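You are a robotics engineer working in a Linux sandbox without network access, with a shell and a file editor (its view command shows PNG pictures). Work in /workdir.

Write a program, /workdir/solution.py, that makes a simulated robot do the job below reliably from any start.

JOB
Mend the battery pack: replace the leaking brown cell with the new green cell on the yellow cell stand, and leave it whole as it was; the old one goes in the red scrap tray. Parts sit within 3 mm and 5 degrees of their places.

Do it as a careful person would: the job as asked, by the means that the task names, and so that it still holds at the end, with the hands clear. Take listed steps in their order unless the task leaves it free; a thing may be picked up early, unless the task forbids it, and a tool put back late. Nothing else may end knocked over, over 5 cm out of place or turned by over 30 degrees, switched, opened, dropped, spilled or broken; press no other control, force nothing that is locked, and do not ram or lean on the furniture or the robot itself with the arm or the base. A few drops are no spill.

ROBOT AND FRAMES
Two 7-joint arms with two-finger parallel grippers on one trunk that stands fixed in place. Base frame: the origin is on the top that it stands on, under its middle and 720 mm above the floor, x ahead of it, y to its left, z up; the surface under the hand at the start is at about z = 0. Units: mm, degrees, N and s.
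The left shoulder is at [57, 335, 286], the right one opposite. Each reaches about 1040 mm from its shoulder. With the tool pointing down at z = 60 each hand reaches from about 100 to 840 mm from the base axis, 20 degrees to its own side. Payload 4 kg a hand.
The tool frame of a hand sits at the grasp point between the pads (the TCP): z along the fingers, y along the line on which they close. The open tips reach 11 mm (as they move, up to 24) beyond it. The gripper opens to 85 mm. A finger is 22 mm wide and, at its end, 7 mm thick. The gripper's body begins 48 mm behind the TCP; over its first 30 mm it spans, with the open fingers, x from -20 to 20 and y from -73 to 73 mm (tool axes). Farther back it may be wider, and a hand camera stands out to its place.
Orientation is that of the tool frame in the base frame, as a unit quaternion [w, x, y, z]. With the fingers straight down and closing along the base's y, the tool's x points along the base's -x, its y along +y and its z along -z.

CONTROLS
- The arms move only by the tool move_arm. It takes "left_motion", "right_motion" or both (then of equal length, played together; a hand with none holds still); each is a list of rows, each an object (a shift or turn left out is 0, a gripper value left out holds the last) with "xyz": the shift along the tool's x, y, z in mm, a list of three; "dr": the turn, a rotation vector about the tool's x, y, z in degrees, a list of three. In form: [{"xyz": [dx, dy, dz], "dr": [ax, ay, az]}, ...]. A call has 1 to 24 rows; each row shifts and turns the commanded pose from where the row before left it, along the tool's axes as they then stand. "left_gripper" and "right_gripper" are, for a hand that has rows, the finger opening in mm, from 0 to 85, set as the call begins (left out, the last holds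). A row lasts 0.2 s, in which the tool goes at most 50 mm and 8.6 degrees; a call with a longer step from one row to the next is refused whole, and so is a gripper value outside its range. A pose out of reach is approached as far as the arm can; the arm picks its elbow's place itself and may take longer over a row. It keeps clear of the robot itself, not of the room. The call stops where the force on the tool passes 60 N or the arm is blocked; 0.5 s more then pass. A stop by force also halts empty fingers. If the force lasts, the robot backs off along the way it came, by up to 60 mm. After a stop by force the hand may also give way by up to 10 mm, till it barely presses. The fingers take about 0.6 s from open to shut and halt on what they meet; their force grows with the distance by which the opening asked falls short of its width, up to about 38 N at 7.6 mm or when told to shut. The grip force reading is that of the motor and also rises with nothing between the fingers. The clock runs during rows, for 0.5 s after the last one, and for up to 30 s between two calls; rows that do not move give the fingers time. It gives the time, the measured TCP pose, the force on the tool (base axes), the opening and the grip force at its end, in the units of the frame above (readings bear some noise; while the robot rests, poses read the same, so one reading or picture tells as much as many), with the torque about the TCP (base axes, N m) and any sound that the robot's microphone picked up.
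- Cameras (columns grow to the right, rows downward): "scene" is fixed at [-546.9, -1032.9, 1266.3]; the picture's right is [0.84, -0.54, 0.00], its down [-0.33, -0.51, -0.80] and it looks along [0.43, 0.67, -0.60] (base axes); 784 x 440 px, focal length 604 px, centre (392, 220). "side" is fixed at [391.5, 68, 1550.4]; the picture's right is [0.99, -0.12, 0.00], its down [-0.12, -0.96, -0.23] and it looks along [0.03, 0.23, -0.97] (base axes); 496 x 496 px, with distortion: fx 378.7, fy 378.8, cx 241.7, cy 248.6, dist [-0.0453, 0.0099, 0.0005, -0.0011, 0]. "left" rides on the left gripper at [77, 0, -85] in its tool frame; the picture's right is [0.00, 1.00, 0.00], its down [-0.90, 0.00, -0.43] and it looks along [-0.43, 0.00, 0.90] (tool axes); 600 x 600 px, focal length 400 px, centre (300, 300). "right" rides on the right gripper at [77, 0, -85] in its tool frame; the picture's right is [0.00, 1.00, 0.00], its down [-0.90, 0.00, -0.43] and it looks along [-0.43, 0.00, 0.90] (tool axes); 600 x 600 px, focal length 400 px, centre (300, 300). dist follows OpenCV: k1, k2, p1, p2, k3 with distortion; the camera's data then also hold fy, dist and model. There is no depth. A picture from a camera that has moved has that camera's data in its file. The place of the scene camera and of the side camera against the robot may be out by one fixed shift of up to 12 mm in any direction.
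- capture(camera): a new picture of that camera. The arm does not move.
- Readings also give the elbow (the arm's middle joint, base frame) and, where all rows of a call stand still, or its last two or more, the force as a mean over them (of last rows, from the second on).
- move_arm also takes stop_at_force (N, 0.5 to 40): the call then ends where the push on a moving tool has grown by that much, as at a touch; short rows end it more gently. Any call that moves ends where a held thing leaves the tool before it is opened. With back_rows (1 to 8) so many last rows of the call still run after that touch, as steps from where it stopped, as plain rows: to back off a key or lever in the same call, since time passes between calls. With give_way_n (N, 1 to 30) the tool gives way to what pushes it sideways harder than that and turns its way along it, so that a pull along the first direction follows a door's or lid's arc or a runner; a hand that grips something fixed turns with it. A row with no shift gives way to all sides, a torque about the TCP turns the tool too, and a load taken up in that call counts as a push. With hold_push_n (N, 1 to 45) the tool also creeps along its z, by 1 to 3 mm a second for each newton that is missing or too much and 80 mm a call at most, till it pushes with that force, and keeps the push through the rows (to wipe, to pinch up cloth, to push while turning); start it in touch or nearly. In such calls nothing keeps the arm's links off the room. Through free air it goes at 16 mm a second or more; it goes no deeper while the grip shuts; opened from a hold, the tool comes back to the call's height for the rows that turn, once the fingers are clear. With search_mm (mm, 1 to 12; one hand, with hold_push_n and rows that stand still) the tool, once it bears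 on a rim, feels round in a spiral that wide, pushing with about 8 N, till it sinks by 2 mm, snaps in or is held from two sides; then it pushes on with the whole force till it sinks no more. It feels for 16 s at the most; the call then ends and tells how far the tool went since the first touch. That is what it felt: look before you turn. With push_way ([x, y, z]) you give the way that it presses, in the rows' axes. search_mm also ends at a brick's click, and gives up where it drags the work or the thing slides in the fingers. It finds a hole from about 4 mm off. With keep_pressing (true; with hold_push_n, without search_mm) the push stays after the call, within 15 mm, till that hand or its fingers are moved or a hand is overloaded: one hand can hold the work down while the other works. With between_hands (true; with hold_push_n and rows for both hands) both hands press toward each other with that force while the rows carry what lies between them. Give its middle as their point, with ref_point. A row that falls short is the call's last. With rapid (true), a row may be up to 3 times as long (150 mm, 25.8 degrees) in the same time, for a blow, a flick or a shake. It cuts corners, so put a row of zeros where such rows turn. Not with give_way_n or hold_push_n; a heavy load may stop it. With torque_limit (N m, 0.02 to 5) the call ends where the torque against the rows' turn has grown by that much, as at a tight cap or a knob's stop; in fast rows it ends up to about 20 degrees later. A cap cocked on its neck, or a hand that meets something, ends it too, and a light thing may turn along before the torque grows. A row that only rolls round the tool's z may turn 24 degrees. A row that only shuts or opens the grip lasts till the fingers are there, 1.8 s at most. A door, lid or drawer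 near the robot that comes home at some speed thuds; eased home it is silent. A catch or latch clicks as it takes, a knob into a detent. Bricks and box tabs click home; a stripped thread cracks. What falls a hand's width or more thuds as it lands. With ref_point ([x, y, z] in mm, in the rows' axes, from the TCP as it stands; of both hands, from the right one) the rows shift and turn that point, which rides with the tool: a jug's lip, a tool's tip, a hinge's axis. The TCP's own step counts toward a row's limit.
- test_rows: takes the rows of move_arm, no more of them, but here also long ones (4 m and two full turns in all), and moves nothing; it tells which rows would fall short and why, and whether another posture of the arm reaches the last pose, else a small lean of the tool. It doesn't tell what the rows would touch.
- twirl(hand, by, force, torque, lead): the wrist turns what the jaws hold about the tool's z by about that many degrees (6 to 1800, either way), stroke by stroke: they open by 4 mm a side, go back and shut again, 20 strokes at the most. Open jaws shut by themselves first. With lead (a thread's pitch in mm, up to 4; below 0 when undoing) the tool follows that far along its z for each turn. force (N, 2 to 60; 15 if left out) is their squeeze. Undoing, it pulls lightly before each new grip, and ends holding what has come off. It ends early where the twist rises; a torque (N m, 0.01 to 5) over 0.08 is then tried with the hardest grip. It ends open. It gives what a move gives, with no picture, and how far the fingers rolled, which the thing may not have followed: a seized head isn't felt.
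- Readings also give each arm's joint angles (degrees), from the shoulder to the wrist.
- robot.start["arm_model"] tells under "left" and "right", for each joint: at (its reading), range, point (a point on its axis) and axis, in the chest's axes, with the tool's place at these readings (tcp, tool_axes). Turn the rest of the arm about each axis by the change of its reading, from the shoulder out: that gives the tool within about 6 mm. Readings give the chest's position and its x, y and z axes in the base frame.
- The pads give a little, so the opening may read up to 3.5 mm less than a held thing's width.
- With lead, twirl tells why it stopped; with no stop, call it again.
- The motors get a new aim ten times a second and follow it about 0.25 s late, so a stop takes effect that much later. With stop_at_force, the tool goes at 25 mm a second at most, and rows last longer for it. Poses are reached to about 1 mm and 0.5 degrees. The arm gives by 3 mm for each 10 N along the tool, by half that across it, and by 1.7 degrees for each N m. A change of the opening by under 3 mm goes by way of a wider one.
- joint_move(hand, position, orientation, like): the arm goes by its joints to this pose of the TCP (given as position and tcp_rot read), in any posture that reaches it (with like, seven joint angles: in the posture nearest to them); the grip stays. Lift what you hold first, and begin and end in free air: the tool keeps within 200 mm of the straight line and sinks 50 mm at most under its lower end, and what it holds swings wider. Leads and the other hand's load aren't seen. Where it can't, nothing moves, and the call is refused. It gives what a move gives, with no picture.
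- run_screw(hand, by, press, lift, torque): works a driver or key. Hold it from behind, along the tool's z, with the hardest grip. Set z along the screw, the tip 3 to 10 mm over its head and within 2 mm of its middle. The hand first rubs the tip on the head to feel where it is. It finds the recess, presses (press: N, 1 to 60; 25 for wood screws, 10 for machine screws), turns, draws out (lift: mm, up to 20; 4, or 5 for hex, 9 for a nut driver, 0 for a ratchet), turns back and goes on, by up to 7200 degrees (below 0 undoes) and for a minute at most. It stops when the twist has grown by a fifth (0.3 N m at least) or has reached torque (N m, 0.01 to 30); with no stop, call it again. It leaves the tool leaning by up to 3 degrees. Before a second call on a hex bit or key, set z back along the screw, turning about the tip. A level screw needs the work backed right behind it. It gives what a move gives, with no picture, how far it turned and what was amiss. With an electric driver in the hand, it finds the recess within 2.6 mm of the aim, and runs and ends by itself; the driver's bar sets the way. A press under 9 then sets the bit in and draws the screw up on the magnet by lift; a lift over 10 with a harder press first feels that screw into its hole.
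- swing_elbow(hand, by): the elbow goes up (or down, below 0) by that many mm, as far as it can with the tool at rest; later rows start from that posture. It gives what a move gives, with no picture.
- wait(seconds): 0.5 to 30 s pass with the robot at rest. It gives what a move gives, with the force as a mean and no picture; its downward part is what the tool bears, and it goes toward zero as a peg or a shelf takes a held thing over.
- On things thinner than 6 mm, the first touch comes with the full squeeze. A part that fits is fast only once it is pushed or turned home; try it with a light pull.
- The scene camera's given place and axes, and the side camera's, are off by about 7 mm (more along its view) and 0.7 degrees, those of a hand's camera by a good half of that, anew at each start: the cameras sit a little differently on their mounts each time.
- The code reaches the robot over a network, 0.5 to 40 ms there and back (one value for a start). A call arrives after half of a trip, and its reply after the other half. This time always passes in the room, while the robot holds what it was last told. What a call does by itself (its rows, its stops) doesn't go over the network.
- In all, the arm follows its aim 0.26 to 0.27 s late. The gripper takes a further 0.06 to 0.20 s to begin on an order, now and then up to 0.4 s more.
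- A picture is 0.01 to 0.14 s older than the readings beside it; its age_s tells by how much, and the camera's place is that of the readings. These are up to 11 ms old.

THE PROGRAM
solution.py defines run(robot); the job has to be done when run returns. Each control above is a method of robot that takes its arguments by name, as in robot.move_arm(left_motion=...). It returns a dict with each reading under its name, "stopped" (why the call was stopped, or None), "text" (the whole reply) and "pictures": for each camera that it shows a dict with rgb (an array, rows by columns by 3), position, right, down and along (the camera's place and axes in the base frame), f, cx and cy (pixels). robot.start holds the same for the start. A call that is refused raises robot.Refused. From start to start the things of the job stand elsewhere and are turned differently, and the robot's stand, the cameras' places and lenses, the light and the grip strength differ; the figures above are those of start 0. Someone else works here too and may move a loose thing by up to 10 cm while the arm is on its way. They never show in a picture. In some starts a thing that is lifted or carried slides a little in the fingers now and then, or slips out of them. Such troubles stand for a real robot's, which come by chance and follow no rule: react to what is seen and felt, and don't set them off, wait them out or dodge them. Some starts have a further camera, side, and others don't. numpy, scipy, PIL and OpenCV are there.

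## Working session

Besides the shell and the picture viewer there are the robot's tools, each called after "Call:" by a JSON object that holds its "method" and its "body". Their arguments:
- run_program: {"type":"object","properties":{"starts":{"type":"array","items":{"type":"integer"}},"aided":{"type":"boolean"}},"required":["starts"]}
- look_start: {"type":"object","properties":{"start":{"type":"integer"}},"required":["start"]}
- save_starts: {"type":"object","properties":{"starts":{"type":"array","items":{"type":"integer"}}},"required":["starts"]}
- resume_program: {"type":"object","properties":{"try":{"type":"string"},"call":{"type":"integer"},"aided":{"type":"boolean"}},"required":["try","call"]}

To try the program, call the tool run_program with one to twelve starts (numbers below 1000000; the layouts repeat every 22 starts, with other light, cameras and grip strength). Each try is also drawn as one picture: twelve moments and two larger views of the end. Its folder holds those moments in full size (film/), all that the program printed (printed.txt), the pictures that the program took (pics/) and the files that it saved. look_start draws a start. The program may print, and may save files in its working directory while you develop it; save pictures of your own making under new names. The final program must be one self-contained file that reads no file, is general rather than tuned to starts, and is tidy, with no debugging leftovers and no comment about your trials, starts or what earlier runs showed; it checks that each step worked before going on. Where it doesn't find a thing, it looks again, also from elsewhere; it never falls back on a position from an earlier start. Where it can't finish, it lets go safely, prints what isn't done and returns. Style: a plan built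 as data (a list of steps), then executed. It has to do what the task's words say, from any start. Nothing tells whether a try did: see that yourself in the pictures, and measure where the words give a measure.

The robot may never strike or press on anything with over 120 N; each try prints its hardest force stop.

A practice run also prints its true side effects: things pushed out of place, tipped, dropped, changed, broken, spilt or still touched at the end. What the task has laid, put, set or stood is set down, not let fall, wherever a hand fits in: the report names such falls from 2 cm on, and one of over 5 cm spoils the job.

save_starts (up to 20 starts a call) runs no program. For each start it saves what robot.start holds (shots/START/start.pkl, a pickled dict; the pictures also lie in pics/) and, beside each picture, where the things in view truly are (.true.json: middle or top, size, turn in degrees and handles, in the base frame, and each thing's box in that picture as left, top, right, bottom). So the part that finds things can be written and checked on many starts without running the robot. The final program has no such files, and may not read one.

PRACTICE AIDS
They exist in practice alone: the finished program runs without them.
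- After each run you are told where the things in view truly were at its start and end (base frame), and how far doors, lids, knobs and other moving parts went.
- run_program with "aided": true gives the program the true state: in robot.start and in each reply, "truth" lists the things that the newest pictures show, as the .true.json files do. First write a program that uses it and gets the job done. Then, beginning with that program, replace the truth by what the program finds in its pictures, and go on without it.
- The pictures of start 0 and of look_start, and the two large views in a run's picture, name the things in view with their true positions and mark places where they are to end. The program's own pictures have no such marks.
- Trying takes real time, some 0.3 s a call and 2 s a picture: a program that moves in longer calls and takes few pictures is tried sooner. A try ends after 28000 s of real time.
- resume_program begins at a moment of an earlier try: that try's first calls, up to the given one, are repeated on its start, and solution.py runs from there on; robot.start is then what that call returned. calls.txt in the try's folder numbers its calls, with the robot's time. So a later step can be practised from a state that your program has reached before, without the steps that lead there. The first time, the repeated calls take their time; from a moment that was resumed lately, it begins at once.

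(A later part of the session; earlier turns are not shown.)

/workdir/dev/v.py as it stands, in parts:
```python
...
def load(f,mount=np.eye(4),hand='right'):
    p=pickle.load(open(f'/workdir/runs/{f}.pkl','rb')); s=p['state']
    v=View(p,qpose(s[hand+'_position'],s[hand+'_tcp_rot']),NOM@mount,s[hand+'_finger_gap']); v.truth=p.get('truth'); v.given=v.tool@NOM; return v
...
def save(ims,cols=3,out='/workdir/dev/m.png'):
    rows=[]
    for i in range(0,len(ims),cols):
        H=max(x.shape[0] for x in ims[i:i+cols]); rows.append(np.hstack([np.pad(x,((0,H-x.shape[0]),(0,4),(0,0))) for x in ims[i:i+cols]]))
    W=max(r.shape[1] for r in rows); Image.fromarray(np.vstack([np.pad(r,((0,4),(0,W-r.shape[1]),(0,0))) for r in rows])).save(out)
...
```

Call:
{"method": "run_program", "body": {"starts": [1100,1101,1103,1104,1105,1107,1108,1109], "aided": true}}

```text
start 1100: the program ran to its end; ended at 331 s after 148 calls; force stops 0; side effects: none; picture: runs/037_start1100/film.png
truly, at the start (base frame, mm): battery pack case middle [150.0, 48.0, 39.0], turned -106.0 degrees; green cell middle [248.0, 41.0, 33.0], turned -26.0 degrees; pack cover middle [155.0, 65.0, 61.0], turned -106.0 degrees; red scrap tray top [60.0, -170.0, 3.0], turned -90.0 degrees; leaflet middle [393.0, 160.0, 133.0], turned -93.0 degrees; yellow cell stand middle [180.0, -125.0, 10.0], turned -90.0 degrees; soldering station plug middle [774.0, 500.0, 20.0], turned 90.0 degrees
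truly, at the end (base frame, mm): battery pack case middle [149.0, 47.0, 39.0], turned -107.0 degrees; green cell middle [168.0, 108.0, 37.0], turned -106.0 degrees; green cell middle [161.0, 86.0, 37.0], turned -106.0 degrees; green cell middle [155.0, 64.0, 37.0], turned -106.0 degrees; green cell middle [248.0, 41.0, 33.0], turned -26.0 degrees; green cell middle [142.0, 20.0, 37.0], turned -107.0 degrees; blue contact board middle [165.0, 225.0, 7.0], turned 0.0 degrees; pack cover middle [200.0, -27.0, 21.0], turned -134.0 degrees; leaking brown cell middle [51.0, -186.0, 12.0], turned 139.0 degrees; red scrap tray top [60.0, -170.0, 3.0], turned -90.0 degrees; alcohol bottle cap middle [280.0, -660.0, 117.0], turned 90.0 degrees; parts washing cup middle [320.0, -560.0, 25.0], turned 90.0 degrees; cleaning alcohol bottle middle [280.0, -660.0, 58.0], turned 90.0 degrees; dusting brush middle [148.0, -515.0, 4.0], turned 10.0 degrees; blackened fuse middle [150.0, -400.0, 3.0], turned 100.0 degrees
truly, parts that move: spares drawer slides from 0 (shut) to 280 (open) mm: 0 at the start, 0 to 0 on the way, 0 at the end; tool drawer slides from 0 (shut) to 280 (open) mm: 0 at the start, 0 to 0 on the way, 0 at the end
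take the cover off: the left arm has lost the cover
fit the new cell: no hand gets behind the new cell
fit the new cell: no hand gets behind the new cell
fit the new cell: no hand gets behind the new cell
fit the new cell: no hand gets behind the new cell
fit the new cell: no hand gets behind the new cell
fit the new cell: no hand gets behind the new cell
fit the new cell: no hand gets behind the new cell
fit the new cell: no hand gets behind the new cell
Not done: fit the new cell; see that the pack holds five green cells; fit the contact board; fit the cover; press the cover home and try it; take the hands away

start 1101: the program ran to its end; ended at 473 s after 255 calls; force stops 0; side effects: none; picture: runs/037_start1101/film.png
truly, at the start (base frame, mm): battery pack case middle [126.0, 15.0, 39.0], turned -111.0 degrees; green cell middle [242.0, -5.0, 33.0], turned 158.0 degrees; pack cover middle [132.0, 31.0, 61.0], turned -111.0 degrees; red scrap tray top [60.0, -170.0, 3.0], turned -90.0 degrees; leaflet middle [396.0, 69.0, 133.0], turned -88.0 degrees; yellow cell stand middle [180.0, -125.0, 10.0], turned -90.0 degrees
truly, at the end (base frame, mm): battery pack case middle [127.0, 18.0, 39.0], turned -111.0 degrees; pack cover middle [133.0, 34.0, 61.0], turned -111.0 degrees; leaking brown cell middle [62.0, -168.0, 12.0], turned -178.0 degrees; red scrap tray top [60.0, -168.0, 3.0], turned -90.0 degrees; alcohol bottle cap middle [280.0, -660.0, 117.0], turned 90.0 degrees; parts washing cup middle [320.0, -560.0, 25.0], turned 90.0 degrees; cleaning alcohol bottle middle [280.0, -660.0, 58.0], turned 90.0 degrees; dusting brush middle [148.0, -515.0, 4.0], turned 10.0 degrees
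truly, parts that move: spares drawer slides from 0 (shut) to 280 (open) mm: 0 at the start, 0 to 0 on the way, 0 at the end; tool drawer slides from 0 (shut) to 280 (open) mm: 0 at the start, 0 to 0 on the way, 0 at the end
put the leaking cell in the scrap tray: the right arm has lost the old cell
put the leaking cell in the scrap tray: no grasp takes the old cell to its place
fit the cover: the right arm has lost the cover
The pack is mended.

start 1103: the program ran to its end; ended at 285 s after 145 calls; force stops 0; side effects: none; picture: runs/037_start1103/film.png
truly, at the start (base frame, mm): battery pack case middle [175.0, 170.0, 39.0], turned -88.0 degrees; green cell middle [209.0, -7.0, 33.0], turned -6.0 degrees; pack cover middle [174.0, 187.0, 61.0], turned -88.0 degrees; red scrap tray top [60.0, -170.0, 3.0], turned -90.0 degrees; leaflet middle [401.0, 99.0, 133.0], turned -90.0 degrees; yellow cell stand middle [180.0, -125.0, 10.0], turned -90.0 degrees; soldering station switch middle [764.0, 669.0, 47.0], slid to 0.0 (shut 0.0, open 8.0); soldering station plug middle [774.0, 500.0, 20.0], turned 90.0 degrees; soldering station cord middle [818.0, 515.0, 38.0]; soldering station middle [788.0, 635.0, 12.0], turned 180.0 degrees
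truly, at the end (base frame, mm): battery pack case middle [176.0, 170.0, 39.0], turned -91.0 degrees; green cell middle [209.0, -7.0, 33.0], turned -6.0 degrees; pack cover middle [162.0, 168.0, 82.0], turned -89.0 degrees; red scrap tray top [60.0, -170.0, 3.0], turned -90.0 degrees; alcohol bottle cap middle [280.0, -660.0, 117.0], turned 90.0 degrees; parts washing cup middle [320.0, -560.0, 25.0], turned 90.0 degrees; cleaning alcohol bottle middle [280.0, -660.0, 58.0], turned 90.0 degrees; dusting brush middle [148.0, -515.0, 4.0], turned 10.0 degrees; blackened fuse middle [150.0, -400.0, 3.0], turned 100.0 degrees
truly, parts that move: soldering station switch slides from 0 (shut) to 8 (open) mm: 0 at the start, 0 to 0 on the way, 0 at the end; spares drawer slides from 0 (shut) to 280 (open) mm: 0 at the start, 0 to 0 on the way, 0 at the end
take the cover off: the left arm has lost the cover
take the cover off: the fingers met something on their way to the cover
take the cover off: the cover is not where it was
take the cover off: the cover is not where it was
take the cover off: the cover is not where it was
take the cover off: the fingers met something on their way to the cover
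take the cover off: the fingers met something on their way to the cover
take the cover off: the fingers met something on their way to the cover
Not done: take the cover off; take the contact board off; find the leaking cell; put the leaking cell in the scrap tray; fit the new cell; see that the pack holds five green cells; fit the contact board; fit the cover; press the cover home and try it; take the hands away

start 1104: the program ran to its end; ended at 634 s after 308 calls; force stops 0; side effects: none; picture: runs/037_start1104/film.png
truly, at the start (base frame, mm): battery pack case middle [116.0, 212.0, 39.0], turned -15.0 degrees; green cell middle [124.0, -107.0, 33.0], turned -178.0 degrees; pack cover middle [99.0, 217.0, 61.0], turned -15.0 degrees; red scrap tray top [129.0, 7.0, 3.0], turned 95.0 degrees; leaflet middle [383.0, 181.0, 133.0], turned -84.0 degrees; red scrap tray middle [129.0, 7.0, 12.0], turned 95.0 degrees; yellow cell stand middle [180.0, -125.0, 10.0], turned -90.0 degrees; soldering station plug middle [774.0, 500.0, 20.0], turned 90.0 degrees; soldering station switch middle [764.0, 669.0, 47.0], slid to 0.0 (shut 0.0, open 8.0); soldering station cord middle [818.0, 516.0, 38.0]; soldering station middle [788.0, 635.0, 12.0], turned -180.0 degrees
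truly, at the end (base frame, mm): battery pack case middle [116.0, 214.0, 39.0], turned -15.0 degrees; green cell middle [121.0, 213.0, 37.0], turned -130.0 degrees; pack cover middle [99.0, 219.0, 61.0], turned -15.0 degrees; leaking brown cell middle [124.0, -2.0, 12.0], turned -15.0 degrees; red scrap tray top [128.0, 7.0, 3.0], turned 95.0 degrees; parts washing cup middle [320.0, -560.0, 25.0], turned 90.0 degrees; cleaning alcohol bottle middle [280.0, -660.0, 58.0], turned 90.0 degrees; dusting brush middle [148.0, -515.0, 4.0], turned 10.0 degrees; blackened fuse middle [150.0, -400.0, 3.0], turned 100.0 degrees
truly, parts that move: soldering station switch slides from 0 (shut) to 8 (open) mm: 0 at the start, 0 to 0 on the way, 0 at the end; spares drawer slides from 0 (shut) to 280 (open) mm: 0 at the start, 0 to 0 on the way, 0 at the end; tool drawer slides from 0 (shut) to 280 (open) mm: 0 at the start, 0 to 0 on the way, 0 at the end
take the cover off: the left arm has lost the cover
fit the new cell: the right arm has lost the new cell
fit the cover: the cover is not in its seat
The pack is mended.

start 1105: the program ran to its end; ended at 567 s after 298 calls; force stops 0; side effects: none; picture: runs/037_start1105/film.png
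truly, at the start (base frame, mm): battery pack case middle [121.0, 44.0, 39.0], turned -88.0 degrees; green cell middle [153.0, -203.0, 33.0], turned -57.0 degrees; pack cover middle [121.0, 61.0, 61.0], turned -88.0 degrees; red scrap tray top [60.0, -170.0, 3.0], turned -90.0 degrees; leaflet middle [393.0, 188.0, 133.0], turned -78.0 degrees; parts washing cup middle [320.0, -560.0, 25.0], turned 90.0 degrees
truly, at the end (base frame, mm): battery pack case middle [120.0, 43.0, 39.0], turned -89.0 degrees; pack cover middle [119.0, 60.0, 61.0], turned -89.0 degrees; leaking brown cell middle [52.0, -183.0, 12.0], turned 140.0 degrees; red scrap tray top [60.0, -170.0, 3.0], turned -90.0 degrees; alcohol bottle cap middle [280.0, -660.0, 117.0], turned 90.0 degrees; parts washing cup middle [320.0, -560.0, 25.0], turned 90.0 degrees; cleaning alcohol bottle middle [280.0, -660.0, 58.0], turned 90.0 degrees; dusting brush middle [148.0, -515.0, 4.0], turned 10.0 degrees; blackened fuse middle [150.0, -400.0, 3.0], turned 100.0 degrees
truly, parts that move: spares drawer slides from 0 (shut) to 280 (open) mm: 0 at the start, 0 to 0 on the way, 0 at the end; tool drawer slides from 0 (shut) to 280 (open) mm: 0 at the start, 0 to 0 on the way, 0 at the end
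take the cover off: the left arm has lost the cover
fit the new cell: the right arm has lost the new cell
fit the cover: the cover has slid in the fingers
The pack is mended.

start 1107: the program ran to its end; ended at 575 s after 296 calls; force stops 0; side effects: none; picture: runs/037_start1107/film.png
truly, at the start (base frame, mm): battery pack case middle [187.0, 126.0, 39.0], turned -97.0 degrees; pack cover middle [189.0, 143.0, 61.0], turned -97.0 degrees; red scrap tray top [60.0, -170.0, 3.0], turned -90.0 degrees; leaflet middle [363.0, 210.0, 133.0], turned -86.0 degrees; yellow cell stand middle [180.0, -125.0, 10.0], turned -90.0 degrees
truly, at the end (base frame, mm): battery pack case middle [189.0, 126.0, 39.0], turned -97.0 degrees; pack cover middle [191.0, 143.0, 61.0], turned -97.0 degrees; leaking brown cell middle [51.0, -183.0, 12.0], turned -38.0 degrees; red scrap tray top [60.0, -170.0, 3.0], turned -90.0 degrees; alcohol bottle cap middle [280.0, -660.0, 117.0], turned 90.0 degrees; parts washing cup middle [320.0, -560.0, 25.0], turned 90.0 degrees; cleaning alcohol bottle middle [280.0, -660.0, 58.0], turned 90.0 degrees; dusting brush middle [148.0, -515.0, 4.0], turned 10.0 degrees; blackened fuse middle [150.0, -400.0, 3.0], turned 100.0 degrees
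truly, parts that move: spares drawer slides from 0 (shut) to 280 (open) mm: 0 at the start, 0 to 0 on the way, 0 at the end; tool drawer slides from 0 (shut) to 280 (open) mm: 0 at the start, 0 to 0 on the way, 0 at the end
take the cover off: the left arm has lost the cover
fit the new cell: the right arm has lost the new cell
The pack is mended.

start 1108: the program ran to its end; ended at 724 s after 351 calls; force stops 0; side effects: none; picture: runs/037_start1108/film.png
truly, at the start (base frame, mm): battery pack case middle [144.0, 59.0, 39.0], turned -45.0 degrees; green cell middle [101.0, 212.0, 33.0], turned -91.0 degrees; pack cover middle [132.0, 72.0, 61.0], turned -45.0 degrees; red scrap tray top [60.0, -170.0, 3.0], turned -90.0 degrees; leaflet middle [406.0, 78.0, 133.0], turned -108.0 degrees; soldering station switch middle [764.0, 669.0, 47.0], slid to 0.0 (shut 0.0, open 8.0); yellow cell stand middle [180.0, -125.0, 10.0], turned -90.0 degrees; soldering station plug middle [774.0, 500.0, 20.0], turned 90.0 degrees; soldering heat dial middle [808.0, 667.0, 48.0], turned to 0.0 degrees (shut 0.0, open 120.0); soldering station middle [788.0, 635.0, 12.0], turned 180.0 degrees; soldering station cord middle [818.0, 515.0, 38.0]
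truly, at the end (base frame, mm): battery pack case middle [144.0, 60.0, 39.0], turned -45.0 degrees; green cell middle [147.0, 56.0, 37.0], turned -111.0 degrees; pack cover middle [132.0, 72.0, 61.0], turned -45.0 degrees; leaking brown cell middle [56.0, -174.0, 12.0], turned 140.0 degrees; red scrap tray top [57.0, -173.0, 3.0], turned -90.0 degrees; alcohol bottle cap middle [280.0, -660.0, 117.0], turned 90.0 degrees; parts washing cup middle [320.0, -560.0, 25.0], turned 90.0 degrees; cleaning alcohol bottle middle [280.0, -660.0, 58.0], turned 90.0 degrees; dusting brush middle [148.0, -515.0, 4.0], turned 10.0 degrees; blackened fuse middle [150.0, -400.0, 3.0], turned 100.0 degrees
truly, parts that move: soldering station switch slides from 0 (shut) to 8 (open) mm: 0 at the start, 0 to 0 on the way, 0 at the end; soldering heat dial turns from 0 (shut) to 120 (open) degrees: 0 at the start, 0 to 0 on the way, 0 at the end; spares drawer slides from 0 (shut) to 280 (open) mm: 0 at the start, 0 to 0 on the way, 0 at the end; tool drawer slides from 0 (shut) to 280 (open) mm: 0 at the start, 0 to 0 on the way, 0 at the end
put the leaking cell in the scrap tray: the right arm has lost the old cell
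put the leaking cell in the scrap tray: no grasp takes the old cell to its place
fit the cover: the right arm has lost the cover
fit the cover: the left arm has lost the cover
The pack is mended.

start 1109: the program ran to its end; ended at 533 s after 278 calls; force stops 0; side effects: none; picture: runs/037_start1109/film.png
truly, at the start (base frame, mm): battery pack case middle [166.0, 158.0, 39.0], turned -40.0 degrees; green cell middle [217.0, -28.0, 33.0], turned -65.0 degrees; pack cover middle [152.0, 170.0, 61.0], turned -40.0 degrees; red scrap tray top [60.0, -170.0, 3.0], turned -90.0 degrees; leaflet middle [383.0, 78.0, 133.0], turned -87.0 degrees; yellow cell stand middle [180.0, -125.0, 10.0], turned -90.0 degrees
truly, at the end (base frame, mm): battery pack case middle [165.0, 159.0, 39.0], turned -41.0 degrees; green cell middle [169.0, 156.0, 37.0], turned -131.0 degrees; pack cover middle [152.0, 170.0, 61.0], turned -41.0 degrees; leaking brown cell middle [52.0, -173.0, 12.0], turned -179.0 degrees; red scrap tray top [60.0, -168.0, 3.0], turned -89.0 degrees; parts washing cup middle [320.0, -560.0, 25.0], turned 90.0 degrees; dusting brush middle [148.0, -515.0, 4.0], turned 10.0 degrees; blackened fuse middle [150.0, -400.0, 3.0], turned 100.0 degrees
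truly, parts that move: spares drawer slides from 0 (shut) to 280 (open) mm: 0 at the start, 0 to 0 on the way, 0 at the end; tool drawer slides from 0 (shut) to 280 (open) mm: 0 at the start, 0 to 0 on the way, 0 at the end
put the leaking cell in the scrap tray: the right arm has lost the old cell
fit the cover: the right arm has lost the cover
The pack is mended.
```

```bash
cd /workdir; grep -v "leaflet\|tray\|stand " runs/037_start1103/log.txt | sed -n '/take the cover off/,$p' | cut -c1-190 | head -70; cat dev/pics.py
```

```text
== take the cover off t34 c22
  #9 pack 0.91 n664 [174.8 169.5  39. ] err [-0.2 -0.5  0. ] yaw -87.8/-88.0 tilt 0.0/0
  #10 pack 0.98 n518 [175.2 167.4  39. ] err [ 0.2 -2.6  0. ] yaw -87.7/-88.0 tilt 0.0/0
   grasp left cover gap 42.2 tcp [174.9 185.5  88.9] lean 12 F[-0.1  0.7  0.1]
   t67 c38 right [184.1  83.8  48.5] F[-0.2 -0.8  1.5] gap 0.3 touch
   t71 c40 left [176.3 185.6  99.8] F[-0.3 -0.5 -0.8] gap 42.2  heard: pop
   weight 0.92
  #11 held cover 0.93 n531 d [0. 0. 0. 0. 0. 0.] [174.1 186.5 124. ] err [ 0.1  0.5 -0. ] yaw -88.2/-88.0 tilt 0.2/0
  DROPPED ('cover', 1, 1, 3, 0, 0) [165.8 175.8 104.3]
take the cover off: the left arm has lost the cover
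  #12 pack 0.48 n197 [174.1 171.   39. ] err [-0.9  1.   0. ] yaw -88.0/-88.0 tilt 0.0/0
  #13 cover 0.74 n151 [157.6 170.3  77.5] err [ 5.6  1.3 -4.5] yaw -87.1/-87.0 tilt 148.1/55
== take the cover off t114 c60
  #14 cover 0.99 n77 [178.  179.8  33. ] err [ 26.   10.8 -49. ] yaw -93.2/-87.0 tilt 180.0/55
  #15 cover 0.59 n126 [154.6 172.1  67.9] err [  2.6   3.1 -14.1] yaw -87.0/-87.0 tilt 143.5/55
  #16 cover 0.51 n107 [155.1 171.8  67.9] err [  3.1   2.8 -14.1] yaw -86.7/-87.0 tilt 143.5/55
   t146 c78 right [175.9 112.1 106. ] F[-0.5 -0.3  0.2] gap 56.5 touch
take the cover off: the fingers met something on their way to the cover
  #17 pack NOT SEEN
== take the cover off t159 c82
  #18 cover NOT SEEN
take the cover off: the cover is not where it was
  #19 pack NOT SEEN
  #20 cover 0.76 n159 [152.9 167.6  80.8] err [-3.1  0.6 -1.2] yaw -89.2/-89.0 tilt 144.7/38
== take the cover off t176 c92
  #21 cover NOT SEEN
take the cover off: the cover is not where it was
  #22 pack NOT SEEN
  #23 cover 0.77 n158 [155.6 166.6  86.8] err [-0.4 -0.4  4.8] yaw -89.1/-89.0 tilt 100.2/38
== take the cover off t190 c102
  #24 cover NOT SEEN
take the cover off: the cover is not where it was
  #25 pack NOT SEEN
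  #26 cover 0.90 n369 [155.7 168.1  80.8] err [-0.3  1.1 -1.2] yaw -89.4/-89.0 tilt 37.9/38
== take the cover off t207 c112
  #27 cover 0.83 n370 [156.6 168.1  82. ] err [ 0.6  1.1 -0. ] yaw -89.2/-89.0 tilt 38.3/38
   t226 c118 right [139.6 146.4 129.8] F[ 0.  -0.7  0.9] gap 56.4 touch
take the cover off: the fingers met something on their way to the cover
  #28 pack NOT SEEN
== take the cover off t234 c122
  #29 cover 0.80 n374 [157.4 167.7  81.9] err [ 0.4 -0.3 -0.1] yaw -88.6/-89.0 tilt 39.7/40
   t253 c128 right [139.9 164.  134.1] F[0.3 0.  0. ] gap 56.4 touch
take the cover off: the fingers met something on their way to the cover
  #30 pack NOT SEEN
== take the cover off t259 c131
  #31 cover 0.77 n432 [159.7 167.8  81.9] err [-0.3 -0.2 -0.1] yaw -88.0/-88.0 tilt 39.7/40
   t275 c138 right [142.  182.3 135.6] F[-0.6 -0.2 -1. ] gap 56.4 touch
take the cover off: the fingers met something on their way to the cover
import sys
from PIL import Image
import numpy as np,glob
d=sys.argv[1]; ims=[np.array(Image.open(glob.glob(f'/workdir/runs/{d}/pics/{int(n):03d}_*.png')[0]).convert('RGB')) for n in sys.argv[2:]]
ims=[(i*1.3).clip(0,255).astype(np.uint8) for i in ims]
while len(ims)%3: ims.append(ims[0]*0)
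im=Image.fromarray(np.vstack([np.hstack(ims[i:i+3]) for i in range(0,len(ims),3)])); im.resize((im.width*5//6,im.height*5//6)).save('/workdir/dev/m.png')
```

```bash
cd /workdir; ls runs/037_start1103/pics | head -50 | tr '\n' ' '; cat > dev/looks.py <<'EOF'
# looks.py run n...  montage of look_NN.pkl
import sys,pickle,cv2
from PIL import Image
import numpy as np,glob
d=sys.argv[1]; ims=[]
for n in sys.argv[2:]:
    i=(pickle.load(open(f'/workdir/runs/{d}/look_{int(n):02d}.pkl','rb'))['picture']['rgb']*1.3).clip(0,255).astype(np.uint8).copy(); cv2.putText(i,n,(10,40),0,1.2,(255,255,0),2); ims.append(i)
while len(ims)%3: ims.append(ims[0]*0)
im=Image.fromarray(np.vstack([np.hstack(ims[i:i+3]) for i in range(0,len(ims),3)])); im.resize((im.width*5//6,im.height*5//6)).save('/workdir/dev/m.png')
EOF
python dev/looks.py 037_start1103 13 14 15 18 26 29
```

```text
000_left.json 000_left.png 000_right.json 000_right.png 000_scene.json 000_scene.png 000_side.json 000_side.png 008_right.json 008_right.png 011_right.json 011_right.png 014_right.json 014_right.png 017_right.json 017_right.png 020_right.json 020_right.png 022_right.json 022_right.png 025_right.json 025_right.png 027_right.json 027_right.png 030_right.json 030_right.png 044_left.json 044_left.png 055_left.json 055_left.png 079_right.json 079_right.png 081_right.json 081_right.png 090_right.json 090_right.png 095_right.json 095_right.png 101_right.json 101_right.png 108_right.json 108_right.png 113_right.json 113_right.png 118_right.json 118_right.png 120_right.json 120_right.png 125_right.json 125_right.png 
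```

View /workdir/dev/m.png

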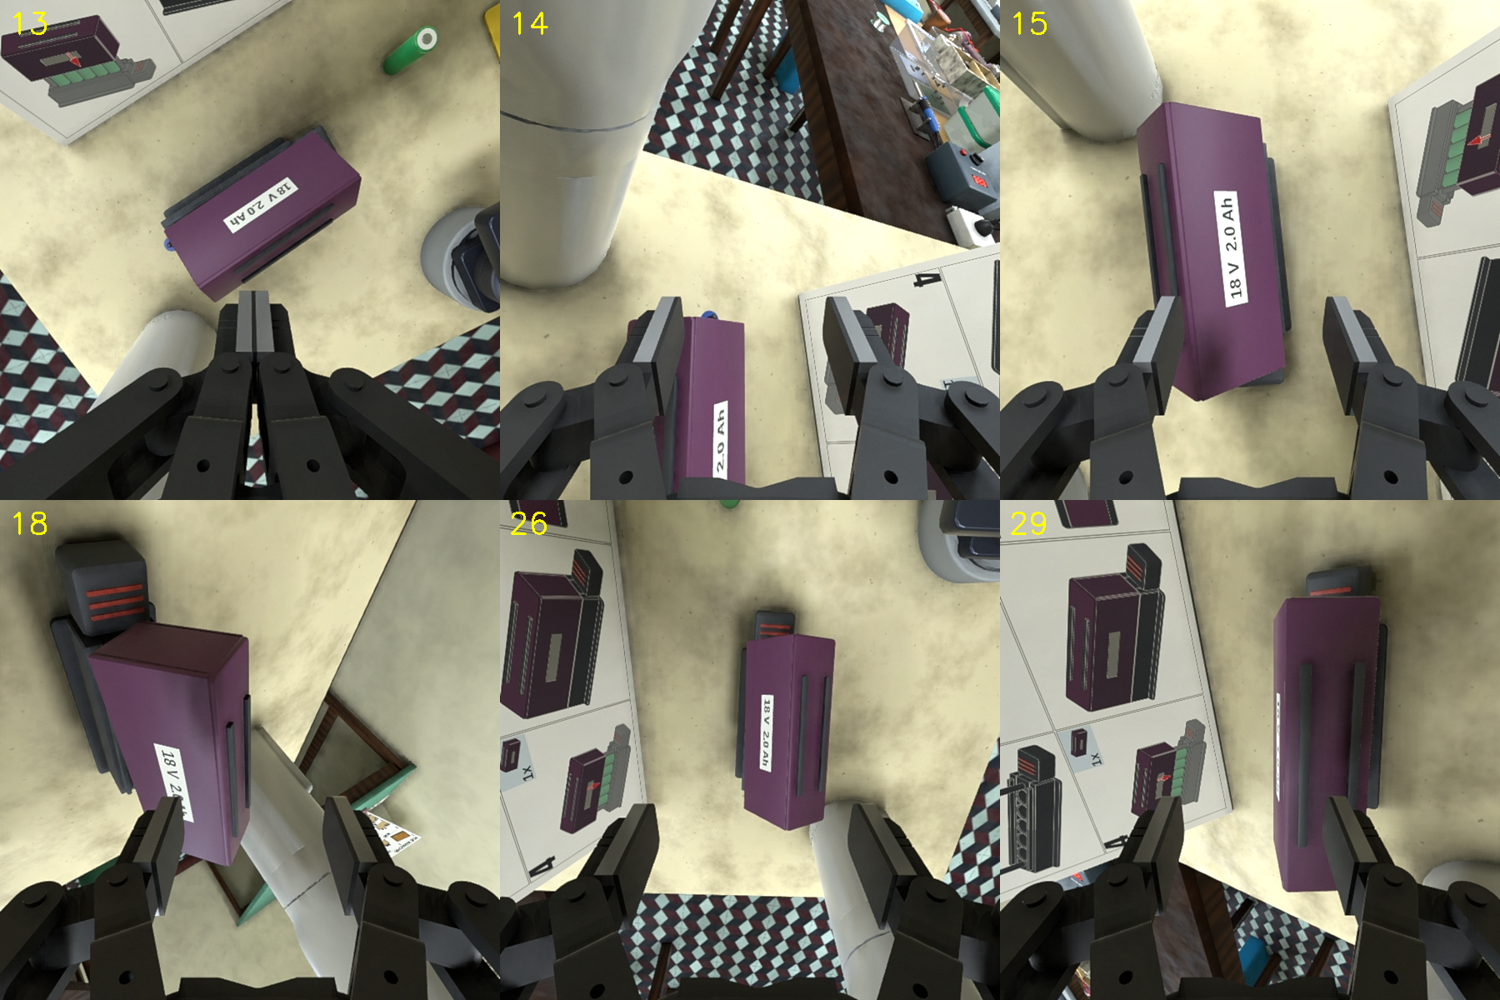

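```bash
cd /workdir; grep -v " leaflet \| tray 0\| stand 0" runs/037_start1104/log.txt | sed -n '/DROPPED/,$p' | cut -c1-170 | head -120
```

```text
  DROPPED ('cover', 1, 1, 3, 0, 0) [181.7  -1.8  67.2]
take the cover off: the left arm has lost the cover
  #12 pack 0.96 n459 [116.3 212.5  39. ] err [ 0.3  0.5 -0. ] yaw -15.3/-15.0 tilt 0.0/0
  #13 cover 0.86 n119 [238.8 -32.4  20.8] err [-0.2 -0.4 -0.2] yaw 61.9/62.0 tilt 90.0/90
== take the cover off t154 c68
== take the contact board off t154 c68
  #14 pack 0.97 n588 [116.5 212.1  39. ] err [ 0.5  0.1 -0. ] yaw -15.3/-15.0 tilt 0.0/0
   grasp right board gap 16.2 tcp [103.6 215.2  97.9] lean 12 F[ 0.  -0.1 -0.1]
  #15 held board 0.97 n141 d [-0.  0.  0.  0. -0.  0.] [ 99.5 216.9 121.8] err [ 0.5 -0.1 -0.2] yaw -15.3/-15.0 tilt 0.2/0
  #16 held board 1.00 n142 d [-0.  0.  0.  0. -0.  0.] [ 64.4 124.8  51.9] err [ 0.4 -0.2 -0.1] yaw -0.1/0.0 tilt 0.2/0
   t186 c83 right [ 68.7 124.9  28.7] F[ 0.3 -0.6 -0.2] gap 16.2 touch
== find the leaking cell t189 c85
  #17 pack 0.98 n311 [116.2 211.9  39. ] err [ 0.2 -0.1 -0. ] yaw -15.3/-15.0 tilt 0.0/0
== put the leaking cell in the scrap tray t199 c89
  #18 pack 1.00 n271 [116.3 212.2  39. ] err [ 0.3  0.2 -0. ] yaw -15.3/-15.0 tilt 0.0/0
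   grasp right old cell gap 17.6 tcp [123.5 210.6  64.5] lean 25 F[ 0.1 -0.1  0.1]
  #19 held old cell 0.93 n51 d [ 0.  0. -0.  0.  0. -0.] [122.9 210.  125.4] err [-0.1 -0.  -0.6] yaw -15.5/-15.0 tilt 0.3/0
  #20 held old cell 0.93 n53 d [ 0.  0. -0.  0.  0. -0.] [126.8   8.   70.9] err [-0.2 -0.  -0.1] yaw -103.8/-103.0 tilt 62.0/62
   t228 c102 right [131.6  30.1  40.8] F[0.3 0.3 1.4] gap 17.6 touch
  #21 tray 1.00 n218 [128.7   7.1   3. ] err [0.7 0.1 0. ] yaw 95.1/95.0 tilt 0.0/None
== fit the new cell t234 c107
  #22 new cell 1.00 n84 [ 124.3 -106.5   32.5] err [ 0.3  0.5 -0.5] yaw 22.5/-178.0 tilt 0.0/0
  #23 new cell 0.93 n91 [ 124.3 -106.6   32.5] err [ 0.3  0.4 -0.5] yaw 26.0/-178.0 tilt 0.0/0
   grasp right new cell gap 18.2 tcp [ 125.  -106.3   62. ] lean 13 F[0.1 0.1 0.3]
  #24 held new cell 0.86 n80 d [ 0.  0.  0. -0.  0. -0.] [ 125.3 -105.8   78.7] err [ 0.3  0.2 -0.3] yaw -157.5/-178.0 tilt 0.1/0
  DROPPED ('new cell', 1, 2, 25, 1, 0) [108.3 162.8 102. ]
fit the new cell: the right arm has lost the new cell
  #25 pack 0.96 n214 [115.7 212.2  39. ] err [-0.3  0.2 -0. ] yaw -15.1/-15.0 tilt 0.0/0
  #26 new cell 1.00 n65 [104.9 147.6   9. ] err [-1.1  0.6 -1. ] yaw -106.5/163.0 tilt 90.0/88
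== fit the new cell t266 c125
  #27 new cell 0.94 n102 [105.7 148.9   9. ] err [-0.3  1.9 -1. ] yaw -106.8/163.0 tilt 90.0/88
  #28 new cell 0.92 n92 [105.3 145.7   9. ] err [-0.7 -1.3 -1. ] yaw -106.5/163.0 tilt 90.0/88
   grasp right new cell gap 17.9 tcp [102.5 136.2  26.6] lean 0 F[-0.1 -0.1 -0. ]
  #29 held new cell 1.00 n90 d [ 3.4  0.1 -3.3  0.  -2.1 -0.1] [106.  149.3 103.3] err [-0.   0.3  1.3] yaw -110.8/162.0 tilt 88.0/87
  #30 held new cell 1.00 n90 d [ 0.  0.  0.  0. -0. -0.] [ 339.5 -124.9   54.4] err [-0.5  1.1  1.4] yaw 1.5/-150.0 tilt 89.9/89
   t309 c143 right [ 346.8 -136.9   24.7] F[-0.9 -0.7  1.2] gap 17.9 touch
  #31 new cell 0.95 n97 [ 341.9 -124.7    9. ] err [-0.1  0.3  0. ] yaw -60.1/-150.0 tilt 90.0/90
  #32 new cell 1.00 n102 [ 341.6 -124.6    9. ] err [-0.4  0.4  0. ] yaw -60.1/-150.0 tilt 90.0/90
   grasp right new cell gap 18.2 tcp [ 353.  -145.2   27.3] lean 35 F[-0.2  0.   0.1]
  #33 held new cell 0.98 n62 d [-0.  0.  0. -0. -0. -0.] [ 341.  -124.    54.8] err [-0.  -0.  -0.2] yaw 29.9/-151.0 tilt 90.0/90
  #34 held new cell 0.85 n53 d [-0.  0.  0. -0. -0. -0.] [ 340.5 -124.6   77.4] err [-0.5  0.4 -0.6] yaw -60.2/-5.0 tilt 0.3/0
   t354 c163 right [ 349.7 -141.3   55.5] F[1.8 0.2 1. ] gap 18.2 touch
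  #35 new cell 1.00 n40 [ 340.4 -125.2   32.5] err [ 0.4 -0.2 -0.5] yaw -65.3/-5.0 tilt 0.0/0
  #36 new cell 1.00 n83 [ 340.4 -125.4   32.5] err [ 0.4 -0.4 -0.5] yaw -69.8/-5.0 tilt 0.0/0
   grasp right new cell gap 18.5 tcp [ 340.5 -126.1   62.5] lean 0 F[-0.1  0.1  0.5]
  #37 held new cell 1.00 n80 d [-0.  0.  0.  0. -0. -0.] [ 340.2 -124.7   78.1] err [0.2 0.3 0.1] yaw -69.9/-5.0 tilt 0.1/0
  #38 held new cell 0.91 n71 d [-0.  0.  0.  0. -0. -0.] [ 79.2 169.8 133.8] err [ 0.2 -0.2 -0.2] yaw 165.1/-130.0 tilt 0.1/0
  #38 pack 0.88 n277 [116.4 212.6  39. ] err [ 0.4  0.6 -0. ] yaw -15.2/-15.0 tilt 0.0/0
   seat [121.  211.3  66.5]
   t397 c184 right [120.9 211.9  66.7] F[-0.5 -0.6  1.7] gap 18.5 touch
  #39 pack 0.96 n232 [116.3 212.2  39. ] err [ 0.3 -0.8 -0. ] yaw -14.9/-15.0 tilt 0.0/0
  #39 new cell 1.00 n29 [121.4 211.3  36.6] err [ 0.4 -0.7 -0.4] yaw -14.9/-130.0 tilt 0.0/0
== see that the pack holds five green cells t402 c188
  #40 pack 0.98 n318 [116.1 212.5  39. ] err [ 0.1 -0.5 -0. ] yaw -15.2/-15.0 tilt 0.0/0
== fit the contact board t416 c193
  #41 board 0.90 n166 [ 62.8 124.5   7. ] err [-0.2 -0.5  0. ] yaw 0.6/0.0 tilt 0.0/0
  #42 board 1.00 n210 [ 63.9 124.5   7. ] err [ 0.9 -0.5  0. ] yaw 0.5/0.0 tilt 0.0/0
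   grasp right board gap 16.1 tcp [ 68.6 123.9  29.2] lean 12 F[-0.1  0.1  0.2]
  #43 held board 1.00 n143 d [ 0. -0. -0. -0. -0. -0.] [ 62.9 124.4  52. ] err [-0.1  0.4 -0. ] yaw 0.5/1.0 tilt 0.0/1
  #44 held board 0.99 n142 d [ 0. -0. -0. -0. -0. -0.] [109.7 141.5 138.8] err [ 0.7 -0.5 -0.2] yaw -15.2/-15.0 tilt 0.2/1
  #44 pack 0.90 n268 [116.4 212.6  39. ] err [ 0.4 -0.4 -0. ] yaw -15.1/-15.0 tilt 0.0/0
   seat [104.1 215.9  98.2]
   t446 c209 right [104.4 215.9  98.4] F[-0.3  0.3  1.4] gap 16.1 touch
  #45 pack 0.86 n380 [116.3 212.4  39. ] err [ 0.3 -0.6 -0. ] yaw -14.8/-15.0 tilt 0.0/0
  #45 board 0.91 n147 [ 99.7 217.2  76.4] err [0.7 0.2 0.4] yaw -14.3/-15.0 tilt 2.9/0
== fit the cover t451 c213
  #46 cover 0.98 n236 [238.8 -31.5  20.8] err [-0.2  0.5 -0.2] yaw 61.7/62.0 tilt 90.0/90
  #47 cover 0.96 n159 [237.9 -31.9  20.8] err [-1.1  0.1 -0.2] yaw 61.9/62.0 tilt 90.0/90
   grasp right cover gap 58.7 tcp [207.2 -87.2  37.4] lean 0 F[-0.1  0.   0.2]
  #48 held cover 1.00 n105 d [-0.  0.  0. -0. -0.  0.] [238.4 -31.2  66.4] err [-0.6 -0.2 -0.6] yaw 61.8/62.0 tilt 89.6/90
  #49 held cover 0.90 n95 d [-0.  0.  0. -0. -0.  0.] [ 314.5 -138.7  135. ] err [ 0.5  0.3 -1. ] yaw -150.0/-150.0 tilt 44.9/45
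   grasp left cover gap 41.9 tcp [ 305.1 -122.3  154.1] lean 45 F[-0.1 -0.4  0.6]
  #50 held cover 0.74 n429 d [ 1.3 -0.8  1.1 -0.1 -0.3 -0.5] [ 364.3 -150.3   74.7] err [-0.7 -0.3 -1.3] yaw -179.6/-180.0 tilt 0.2/0
   t540 c248 left [ 366.7 -149.2   57.7] F[-0.8 -0.1  1. ] gap 41.9 touch
  #51 cover 0.99 n485 [ 365.8 -149.2   31. ] err [-0.2 -0.2  0. ] yaw -179.7/180.0 tilt 0.0/0
  #52 cover 0.80 n385 [ 365.6 -148.9   31. ] err [-0.4  0.1 -0. ] yaw -180.0/180.0 tilt 0.0/0
   grasp right cover gap 42.2 tcp [ 329.4 -149.3   56.5] lean 0 F[-0.   0.1  0.1]
  #53 held cover 0.57 n173 d [ 0.  0.  0.  0.  0. -0.] [ 365.4 -149.    76.6] err [-0.6 -0.  -0.4] yaw -180.0/-180.0 tilt 0.3/0
  #54 held cover 0.93 n283 d [ 0.  0.  0.  0.  0. -0.] [ 47.4 137.8 132.8] err [ 0.4 -0.2 -0.2] yaw -14.8/-15.0 tilt 0.1/0
  #54 pack 0.80 n346 [116.6 213.3  39. ] err [ 0.6  0.3 -0. ] yaw -15.1/-15.0 tilt 0.0/0
   seat [134.7 208.4  86.5]
   t593 c277 right [134.5 208.4  86.8] F[-0.6  0.7  0.2] gap 42.2 touch heard: snap
  #55 pack 0.82 n574 [116.4 213.2  39. ] err [ 0.4  0.2 -0. ] yaw -15.2/-15.0 tilt 0.0/0
  #55 cover 0.83 n400 [100.6 222.   58.2] err [ 1.6  4.  -2.8] yaw -14.6/-15.0 tilt 6.6/0
fit the cover: the cover is not in its seat
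  #56 pack 0.61 n224 [116.4 213.7  39. ] err [ 0.4  0.7 -0. ] yaw -15.2/-15.0 tilt 0.0/0
== fit the cover t603 c285
  #57 cover 0.99 n445 [ 99.5 217.7  60.9] err [ 0.5 -0.3 -0.1] yaw -15.2/-15.0 tilt 0.6/0
== press the cover home and try it t607 c287
  #58 pack 0.98 n687 [117.  213.2  39. ] err [ 1.   0.2 -0. ] yaw -15.2/-15.0 tilt 0.0/0
   grasp right cover gap 42.1 tcp [121.3 211.7  88.6] lean 12 F[0.  0.2 0.3]
   t619 c294 right [121.3 211.7  88.6] F[0.3 0.8 0.7] gap 42.1 touch
   weight 3.91
   t624 c297 right [120.8 212.4  88.5] F[-0.3 -0.3  0. ] gap 42.1 touch
== take the hands away t627 c299
The pack is mended.
```

```bash
cd /workdir; grep -v " leaflet \| tray 0\| stand 0" runs/037_start1105/log.txt | sed -n '/== fit the cover/,$p' | cut -c1-170 | head -40; echo; grep -v " leaflet \| tray 0\| stand 0" runs/037_start1108/log.txt | sed -n '/== fit the cover/,$p' | cut -c1-170 | head -60
```

```text
== fit the cover t403 c206
  #46 cover 0.94 n209 [261.8  68.   33. ] err [0.8 0.  2. ] yaw -45.8/-46.0 tilt 180.0/180
  #47 cover 0.95 n129 [260.2  67.2  32.1] err [-0.8 -0.8  1.1] yaw -45.8/-46.0 tilt 176.7/180
   grasp right cover gap 43.0 tcp [292.7  36.2  58.2] lean 35 F[0.  0.1 0.1]
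  #48 held cover 0.45 n27 d [ 0.  0.  0. -0. -0. -0.] [259.3  67.   76.9] err [-0.7 -1.   0.9] yaw -45.8/-46.0 tilt 177.0/179
  #49 held cover 0.83 n60 d [ 2.8 -0.3  1.4  0.  -6.6 -0. ] [ 336.1 -233.9  166.9] err [ 0.1 -0.9 -0.1] yaw -59.4/-60.0 tilt 97.1/97
fit the cover: the cover has slid in the fingers
== fit the cover t439 c224
  #50 held cover 0.78 n57 d [0. 0. 0. 0. 0. 0.] [ 339.9 -238.1  169.4] err [-0.1 -0.1  0.4] yaw -91.1/-92.0 tilt 93.9/94
   grasp left cover gap 42.1 tcp [ 339.6 -209.1  175.6] lean 58 F[ 1.2  0.2 -0.1]
  #51 held cover 0.82 n490 d [ 0.  0.  0. -0.  0.  0.] [ 340.3 -200.1   75.7] err [ 0.3 -0.1 -0.3] yaw -120.0/-120.0 tilt 0.2/0
   t489 c247 left [ 344.9 -193.2   59.4] F[ 0.1 -0.7  0.4] gap 42.1 touch
  #52 cover 0.96 n472 [ 341.3 -200.4   31. ] err [ 0.3 -0.4 -0. ] yaw -119.9/-120.0 tilt 0.0/0
  #53 cover 0.88 n472 [ 340.7 -200.2   31. ] err [-0.3 -0.2 -0. ] yaw -119.8/-120.0 tilt 0.0/0
   grasp right cover gap 42.1 tcp [ 342.  -198.    58.6] lean 12 F[0.3 0.  0.5]
  #54 held cover 0.85 n419 d [ 0. -0.  0.  0.  0.  0.] [ 340.5 -199.7   76.9] err [-0.5  0.3 -0.1] yaw -120.0/-120.0 tilt 0.3/1
  #55 held cover 0.86 n433 d [ 0.6 -0.4  3.4  0.   0.2 -0.1] [209.2  63.3 129.7] err [ 0.2  0.3 -0.3] yaw -88.6/-89.0 tilt 0.1/0
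  #55 pack 0.82 n297 [119.9  43.2  39. ] err [-1.1  0.2  0. ] yaw -88.8/-89.0 tilt 0.0/0
   seat [119.9  63.4  92.1]
   t537 c273 right [119.7  63.   92. ] F[-0.4  0.1 -1.6] gap 42.1 touch heard: snap
  #56 pack 0.97 n545 [119.9  42.8  39. ] err [-0.1 -0.2  0. ] yaw -89.1/-89.0 tilt 0.0/0
  #56 cover 0.97 n546 [119.4  60.6  61.1] err [-0.6  0.6  0.1] yaw -89.1/-89.0 tilt 1.1/0
== press the cover home and try it t541 c277
  #57 pack 0.92 n534 [119.7  43.1  39. ] err [-0.3  0.1  0. ] yaw -89.1/-89.0 tilt 0.0/0
   grasp right cover gap 42.2 tcp [118.9  81.2  86.2] lean 0 F[-0.   0.1  0.2]
   t552 c284 right [118.9  81.1  86.1] F[ 0.2 -0.7 -0.4] gap 42.2 touch
   weight 3.82
   t558 c287 right [119.   81.3  86.1] F[-0.2 -0.5 -0.5] gap 42.2 touch
== take the hands away t561 c289
The pack is mended.

== fit the cover t399 c197
  #41 cover 0.99 n486 [ 314.4 -249.9   31. ] err [-0.6  0.1 -0. ] yaw -0.1/0.0 tilt 0.0/0
  #42 cover 0.87 n495 [ 314.5 -250.3   31. ] err [-0.5 -0.3 -0. ] yaw -0.3/0.0 tilt 0.0/0
   grasp right cover gap 41.7 tcp [ 334.9 -250.3   56.8] lean 0 F[-0.  -0.2  0.5]
  #43 held cover 0.80 n462 d [-1.3 -0.  16.5 -0.   0.5 -0.1] [ 315.1 -250.1   60.3] err [ 0.1 -0.1  0.3] yaw -0.3/0.0 tilt 0.6/0
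  #44 held cover 0.80 n462 d [ 0.  0.  0.  0.  0. -0.] [ 314.3 -250.3   77.2] err [-0.7 -0.3  0.2] yaw -0.3/0.0 tilt 0.0/0
  DROPPED ('cover', 2, 2, -10, -3, 0) [ 211.7 -145.6   97.2]
fit the cover: the right arm has lost the cover
  #45 pack 0.93 n417 [144.1  59.8  39. ] err [ 0.1 -0.2 -0. ] yaw -45.0/-45.0 tilt 0.0/0
  #46 cover 0.88 n157 [ 219.9 -108.1   20.8] err [ 0.9 -0.1 -3.2] yaw -76.0/-76.0 tilt 90.0/95
== fit the cover t439 c220
  #47 cover 0.84 n201 [ 219.8 -108.3   23.2] err [ 0.8 -0.3 -0.8] yaw -76.1/-76.0 tilt 96.6/95
  #48 cover 0.92 n221 [ 219.  -108.8   23.2] err [ 0.  -0.8 -0.8] yaw -75.8/-76.0 tilt 96.6/95
   grasp right cover gap 59.2 tcp [203.5 -47.9  40.1] lean 7 F[ 0.1 -0.2  0.2]
  #49 held cover 0.98 n99 d [-0.  0.  0. -0. -0. -0.] [ 219.6 -108.4   67.8] err [-1.4 -0.4 -0.2] yaw -75.5/-75.0 tilt 96.6/95
  #50 held cover 0.66 n69 d [-0.  0.  0. -0. -0. -0.] [ 246.9 -222.6  139.3] err [-0.1  0.4 -0.7] yaw 38.5/39.0 tilt 46.3/45
   grasp left cover gap 42.6 tcp [ 234.  -207.5  159.5] lean 45 F[ 0.1 -0.1  0.3]
fit the cover: the left arm has lost the cover
   t509 c249 left [ 271.7 -302.4  106.9] F[0.4 0.4 0.6] gap 0.0 stopped in row 3 (left hand): the held thing left the tool; the commanded pose is now the measured one
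  #51 pack 0.94 n446 [144.2  59.6  39. ] err [ 0.2 -0.4 -0. ] yaw -45.0/-45.0 tilt 0.0/0
  #52 cover 0.96 n178 [ 279.4 -373.7   20.8] err [ 0.4  2.3 -0.2] yaw 5.3/5.0 tilt 90.0/90
== fit the cover t555 c262
  #53 cover 0.50 n246 [ 278.7 -375.4   20.8] err [-0.3  0.6 -0.2] yaw 5.5/5.0 tilt 90.0/90
  #54 cover 0.87 n208 [ 278.7 -375.7   21. ] err [-0.3  0.3  0. ] yaw 5.7/5.0 tilt 89.5/90
   grasp right cover gap 58.5 tcp [ 341.  -368.2   37.4] lean 1 F[ 0.1 -0.2  0.1]
  #55 held cover 0.91 n91 d [ 0.  0.  0.  0. -0.  0.] [ 279.8 -375.9   66.4] err [-0.2  0.1  0.4] yaw 6.0/5.0 tilt 89.3/90
  #56 held cover 0.73 n74 d [ 0.  0.  0.  0. -0.  0.] [ 247.5 -222.8  139.4] err [0.5 0.2 0.4] yaw -141.5/-141.0 tilt 46.4/47
   grasp left cover gap 42.2 tcp [ 234.5 -207.1  159.2] lean 45 F[0.1 0.4 0.2]
  #57 held cover 0.93 n441 d [ 0.  0.  0.  0.  0. -0.] [ 315.7 -250.5   76.3] err [ 0.7 -0.5  0.3] yaw -180.0/-180.0 tilt 0.0/1
   t633 c293 left [ 317.8 -250.1   60.4] F[-0.6  0.7  0.6] gap 42.2 touch
  #58 cover 0.99 n485 [ 315.  -250.4   31. ] err [-0.  -0.4  0. ] yaw -179.7/-180.0 tilt 0.0/0
  #59 cover 0.92 n533 [ 315.  -250.5   31. ] err [-0.  -0.5 -0. ] yaw -179.6/-180.0 tilt 0.0/0
   grasp right cover gap 42.0 tcp [ 353.  -250.2   58.5] lean 12 F[-0.1  0.1  0.3]
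  #60 held cover 0.87 n552 d [-0. -0.  0. -0.  0.  0.] [ 315.3 -250.6   76.6] err [0.3 0.4 0.6] yaw -179.5/-180.0 tilt 0.1/0
  #61 held cover 0.95 n596 d [-0. -0.  0. -0.  0.  0.] [194.9 135.7 132.4] err [-0.1  0.7  0.4] yaw -45.2/-45.0 tilt 0.2/0
  #61 pack 0.93 n444 [144.   59.6  39. ] err [-0.  -0.4 -0. ] yaw -44.8/-45.0 tilt 0.0/0
   seat [104.6  98.7  88.5]
   t694 c325 right [104.4  99.4  88.7] F[ 0.7  0.4 -0.2] gap 42.0 touch heard: snap
  #62 pack 0.97 n729 [144.3  59.5  39. ] err [ 0.3 -0.5 -0. ] yaw -44.8/-45.0 tilt 0.0/0
  #62 cover 0.94 n508 [132.   71.6  61.8] err [-0.  -0.4  0.8] yaw -44.8/-45.0 tilt 0.6/0
== press the cover home and try it t698 c329
  #63 pack 0.94 n657 [144.   59.7  39. ] err [-0.  -0.3 -0. ] yaw -44.9/-45.0 tilt 0.0/0
   grasp right cover gap 41.9 tcp [145.9  57.4  87.2] lean 0 F[0.2 0.1 0.2]
   t708 c336 right [145.9  57.4  87.2] F[-0.5  0.4  0.8] gap 41.9 touch
   weight 3.81
   t714 c339 right [145.9  57.6  87.2] F[-0.4 -0.4 -0.5] gap 41.9 touch
== take the hands away t717 c341
The pack is mended.
```

```bash
cd /workdir; python dev/looks.py 037_start1105 4 5 6 7 8 46
```

```text
(no output)
```

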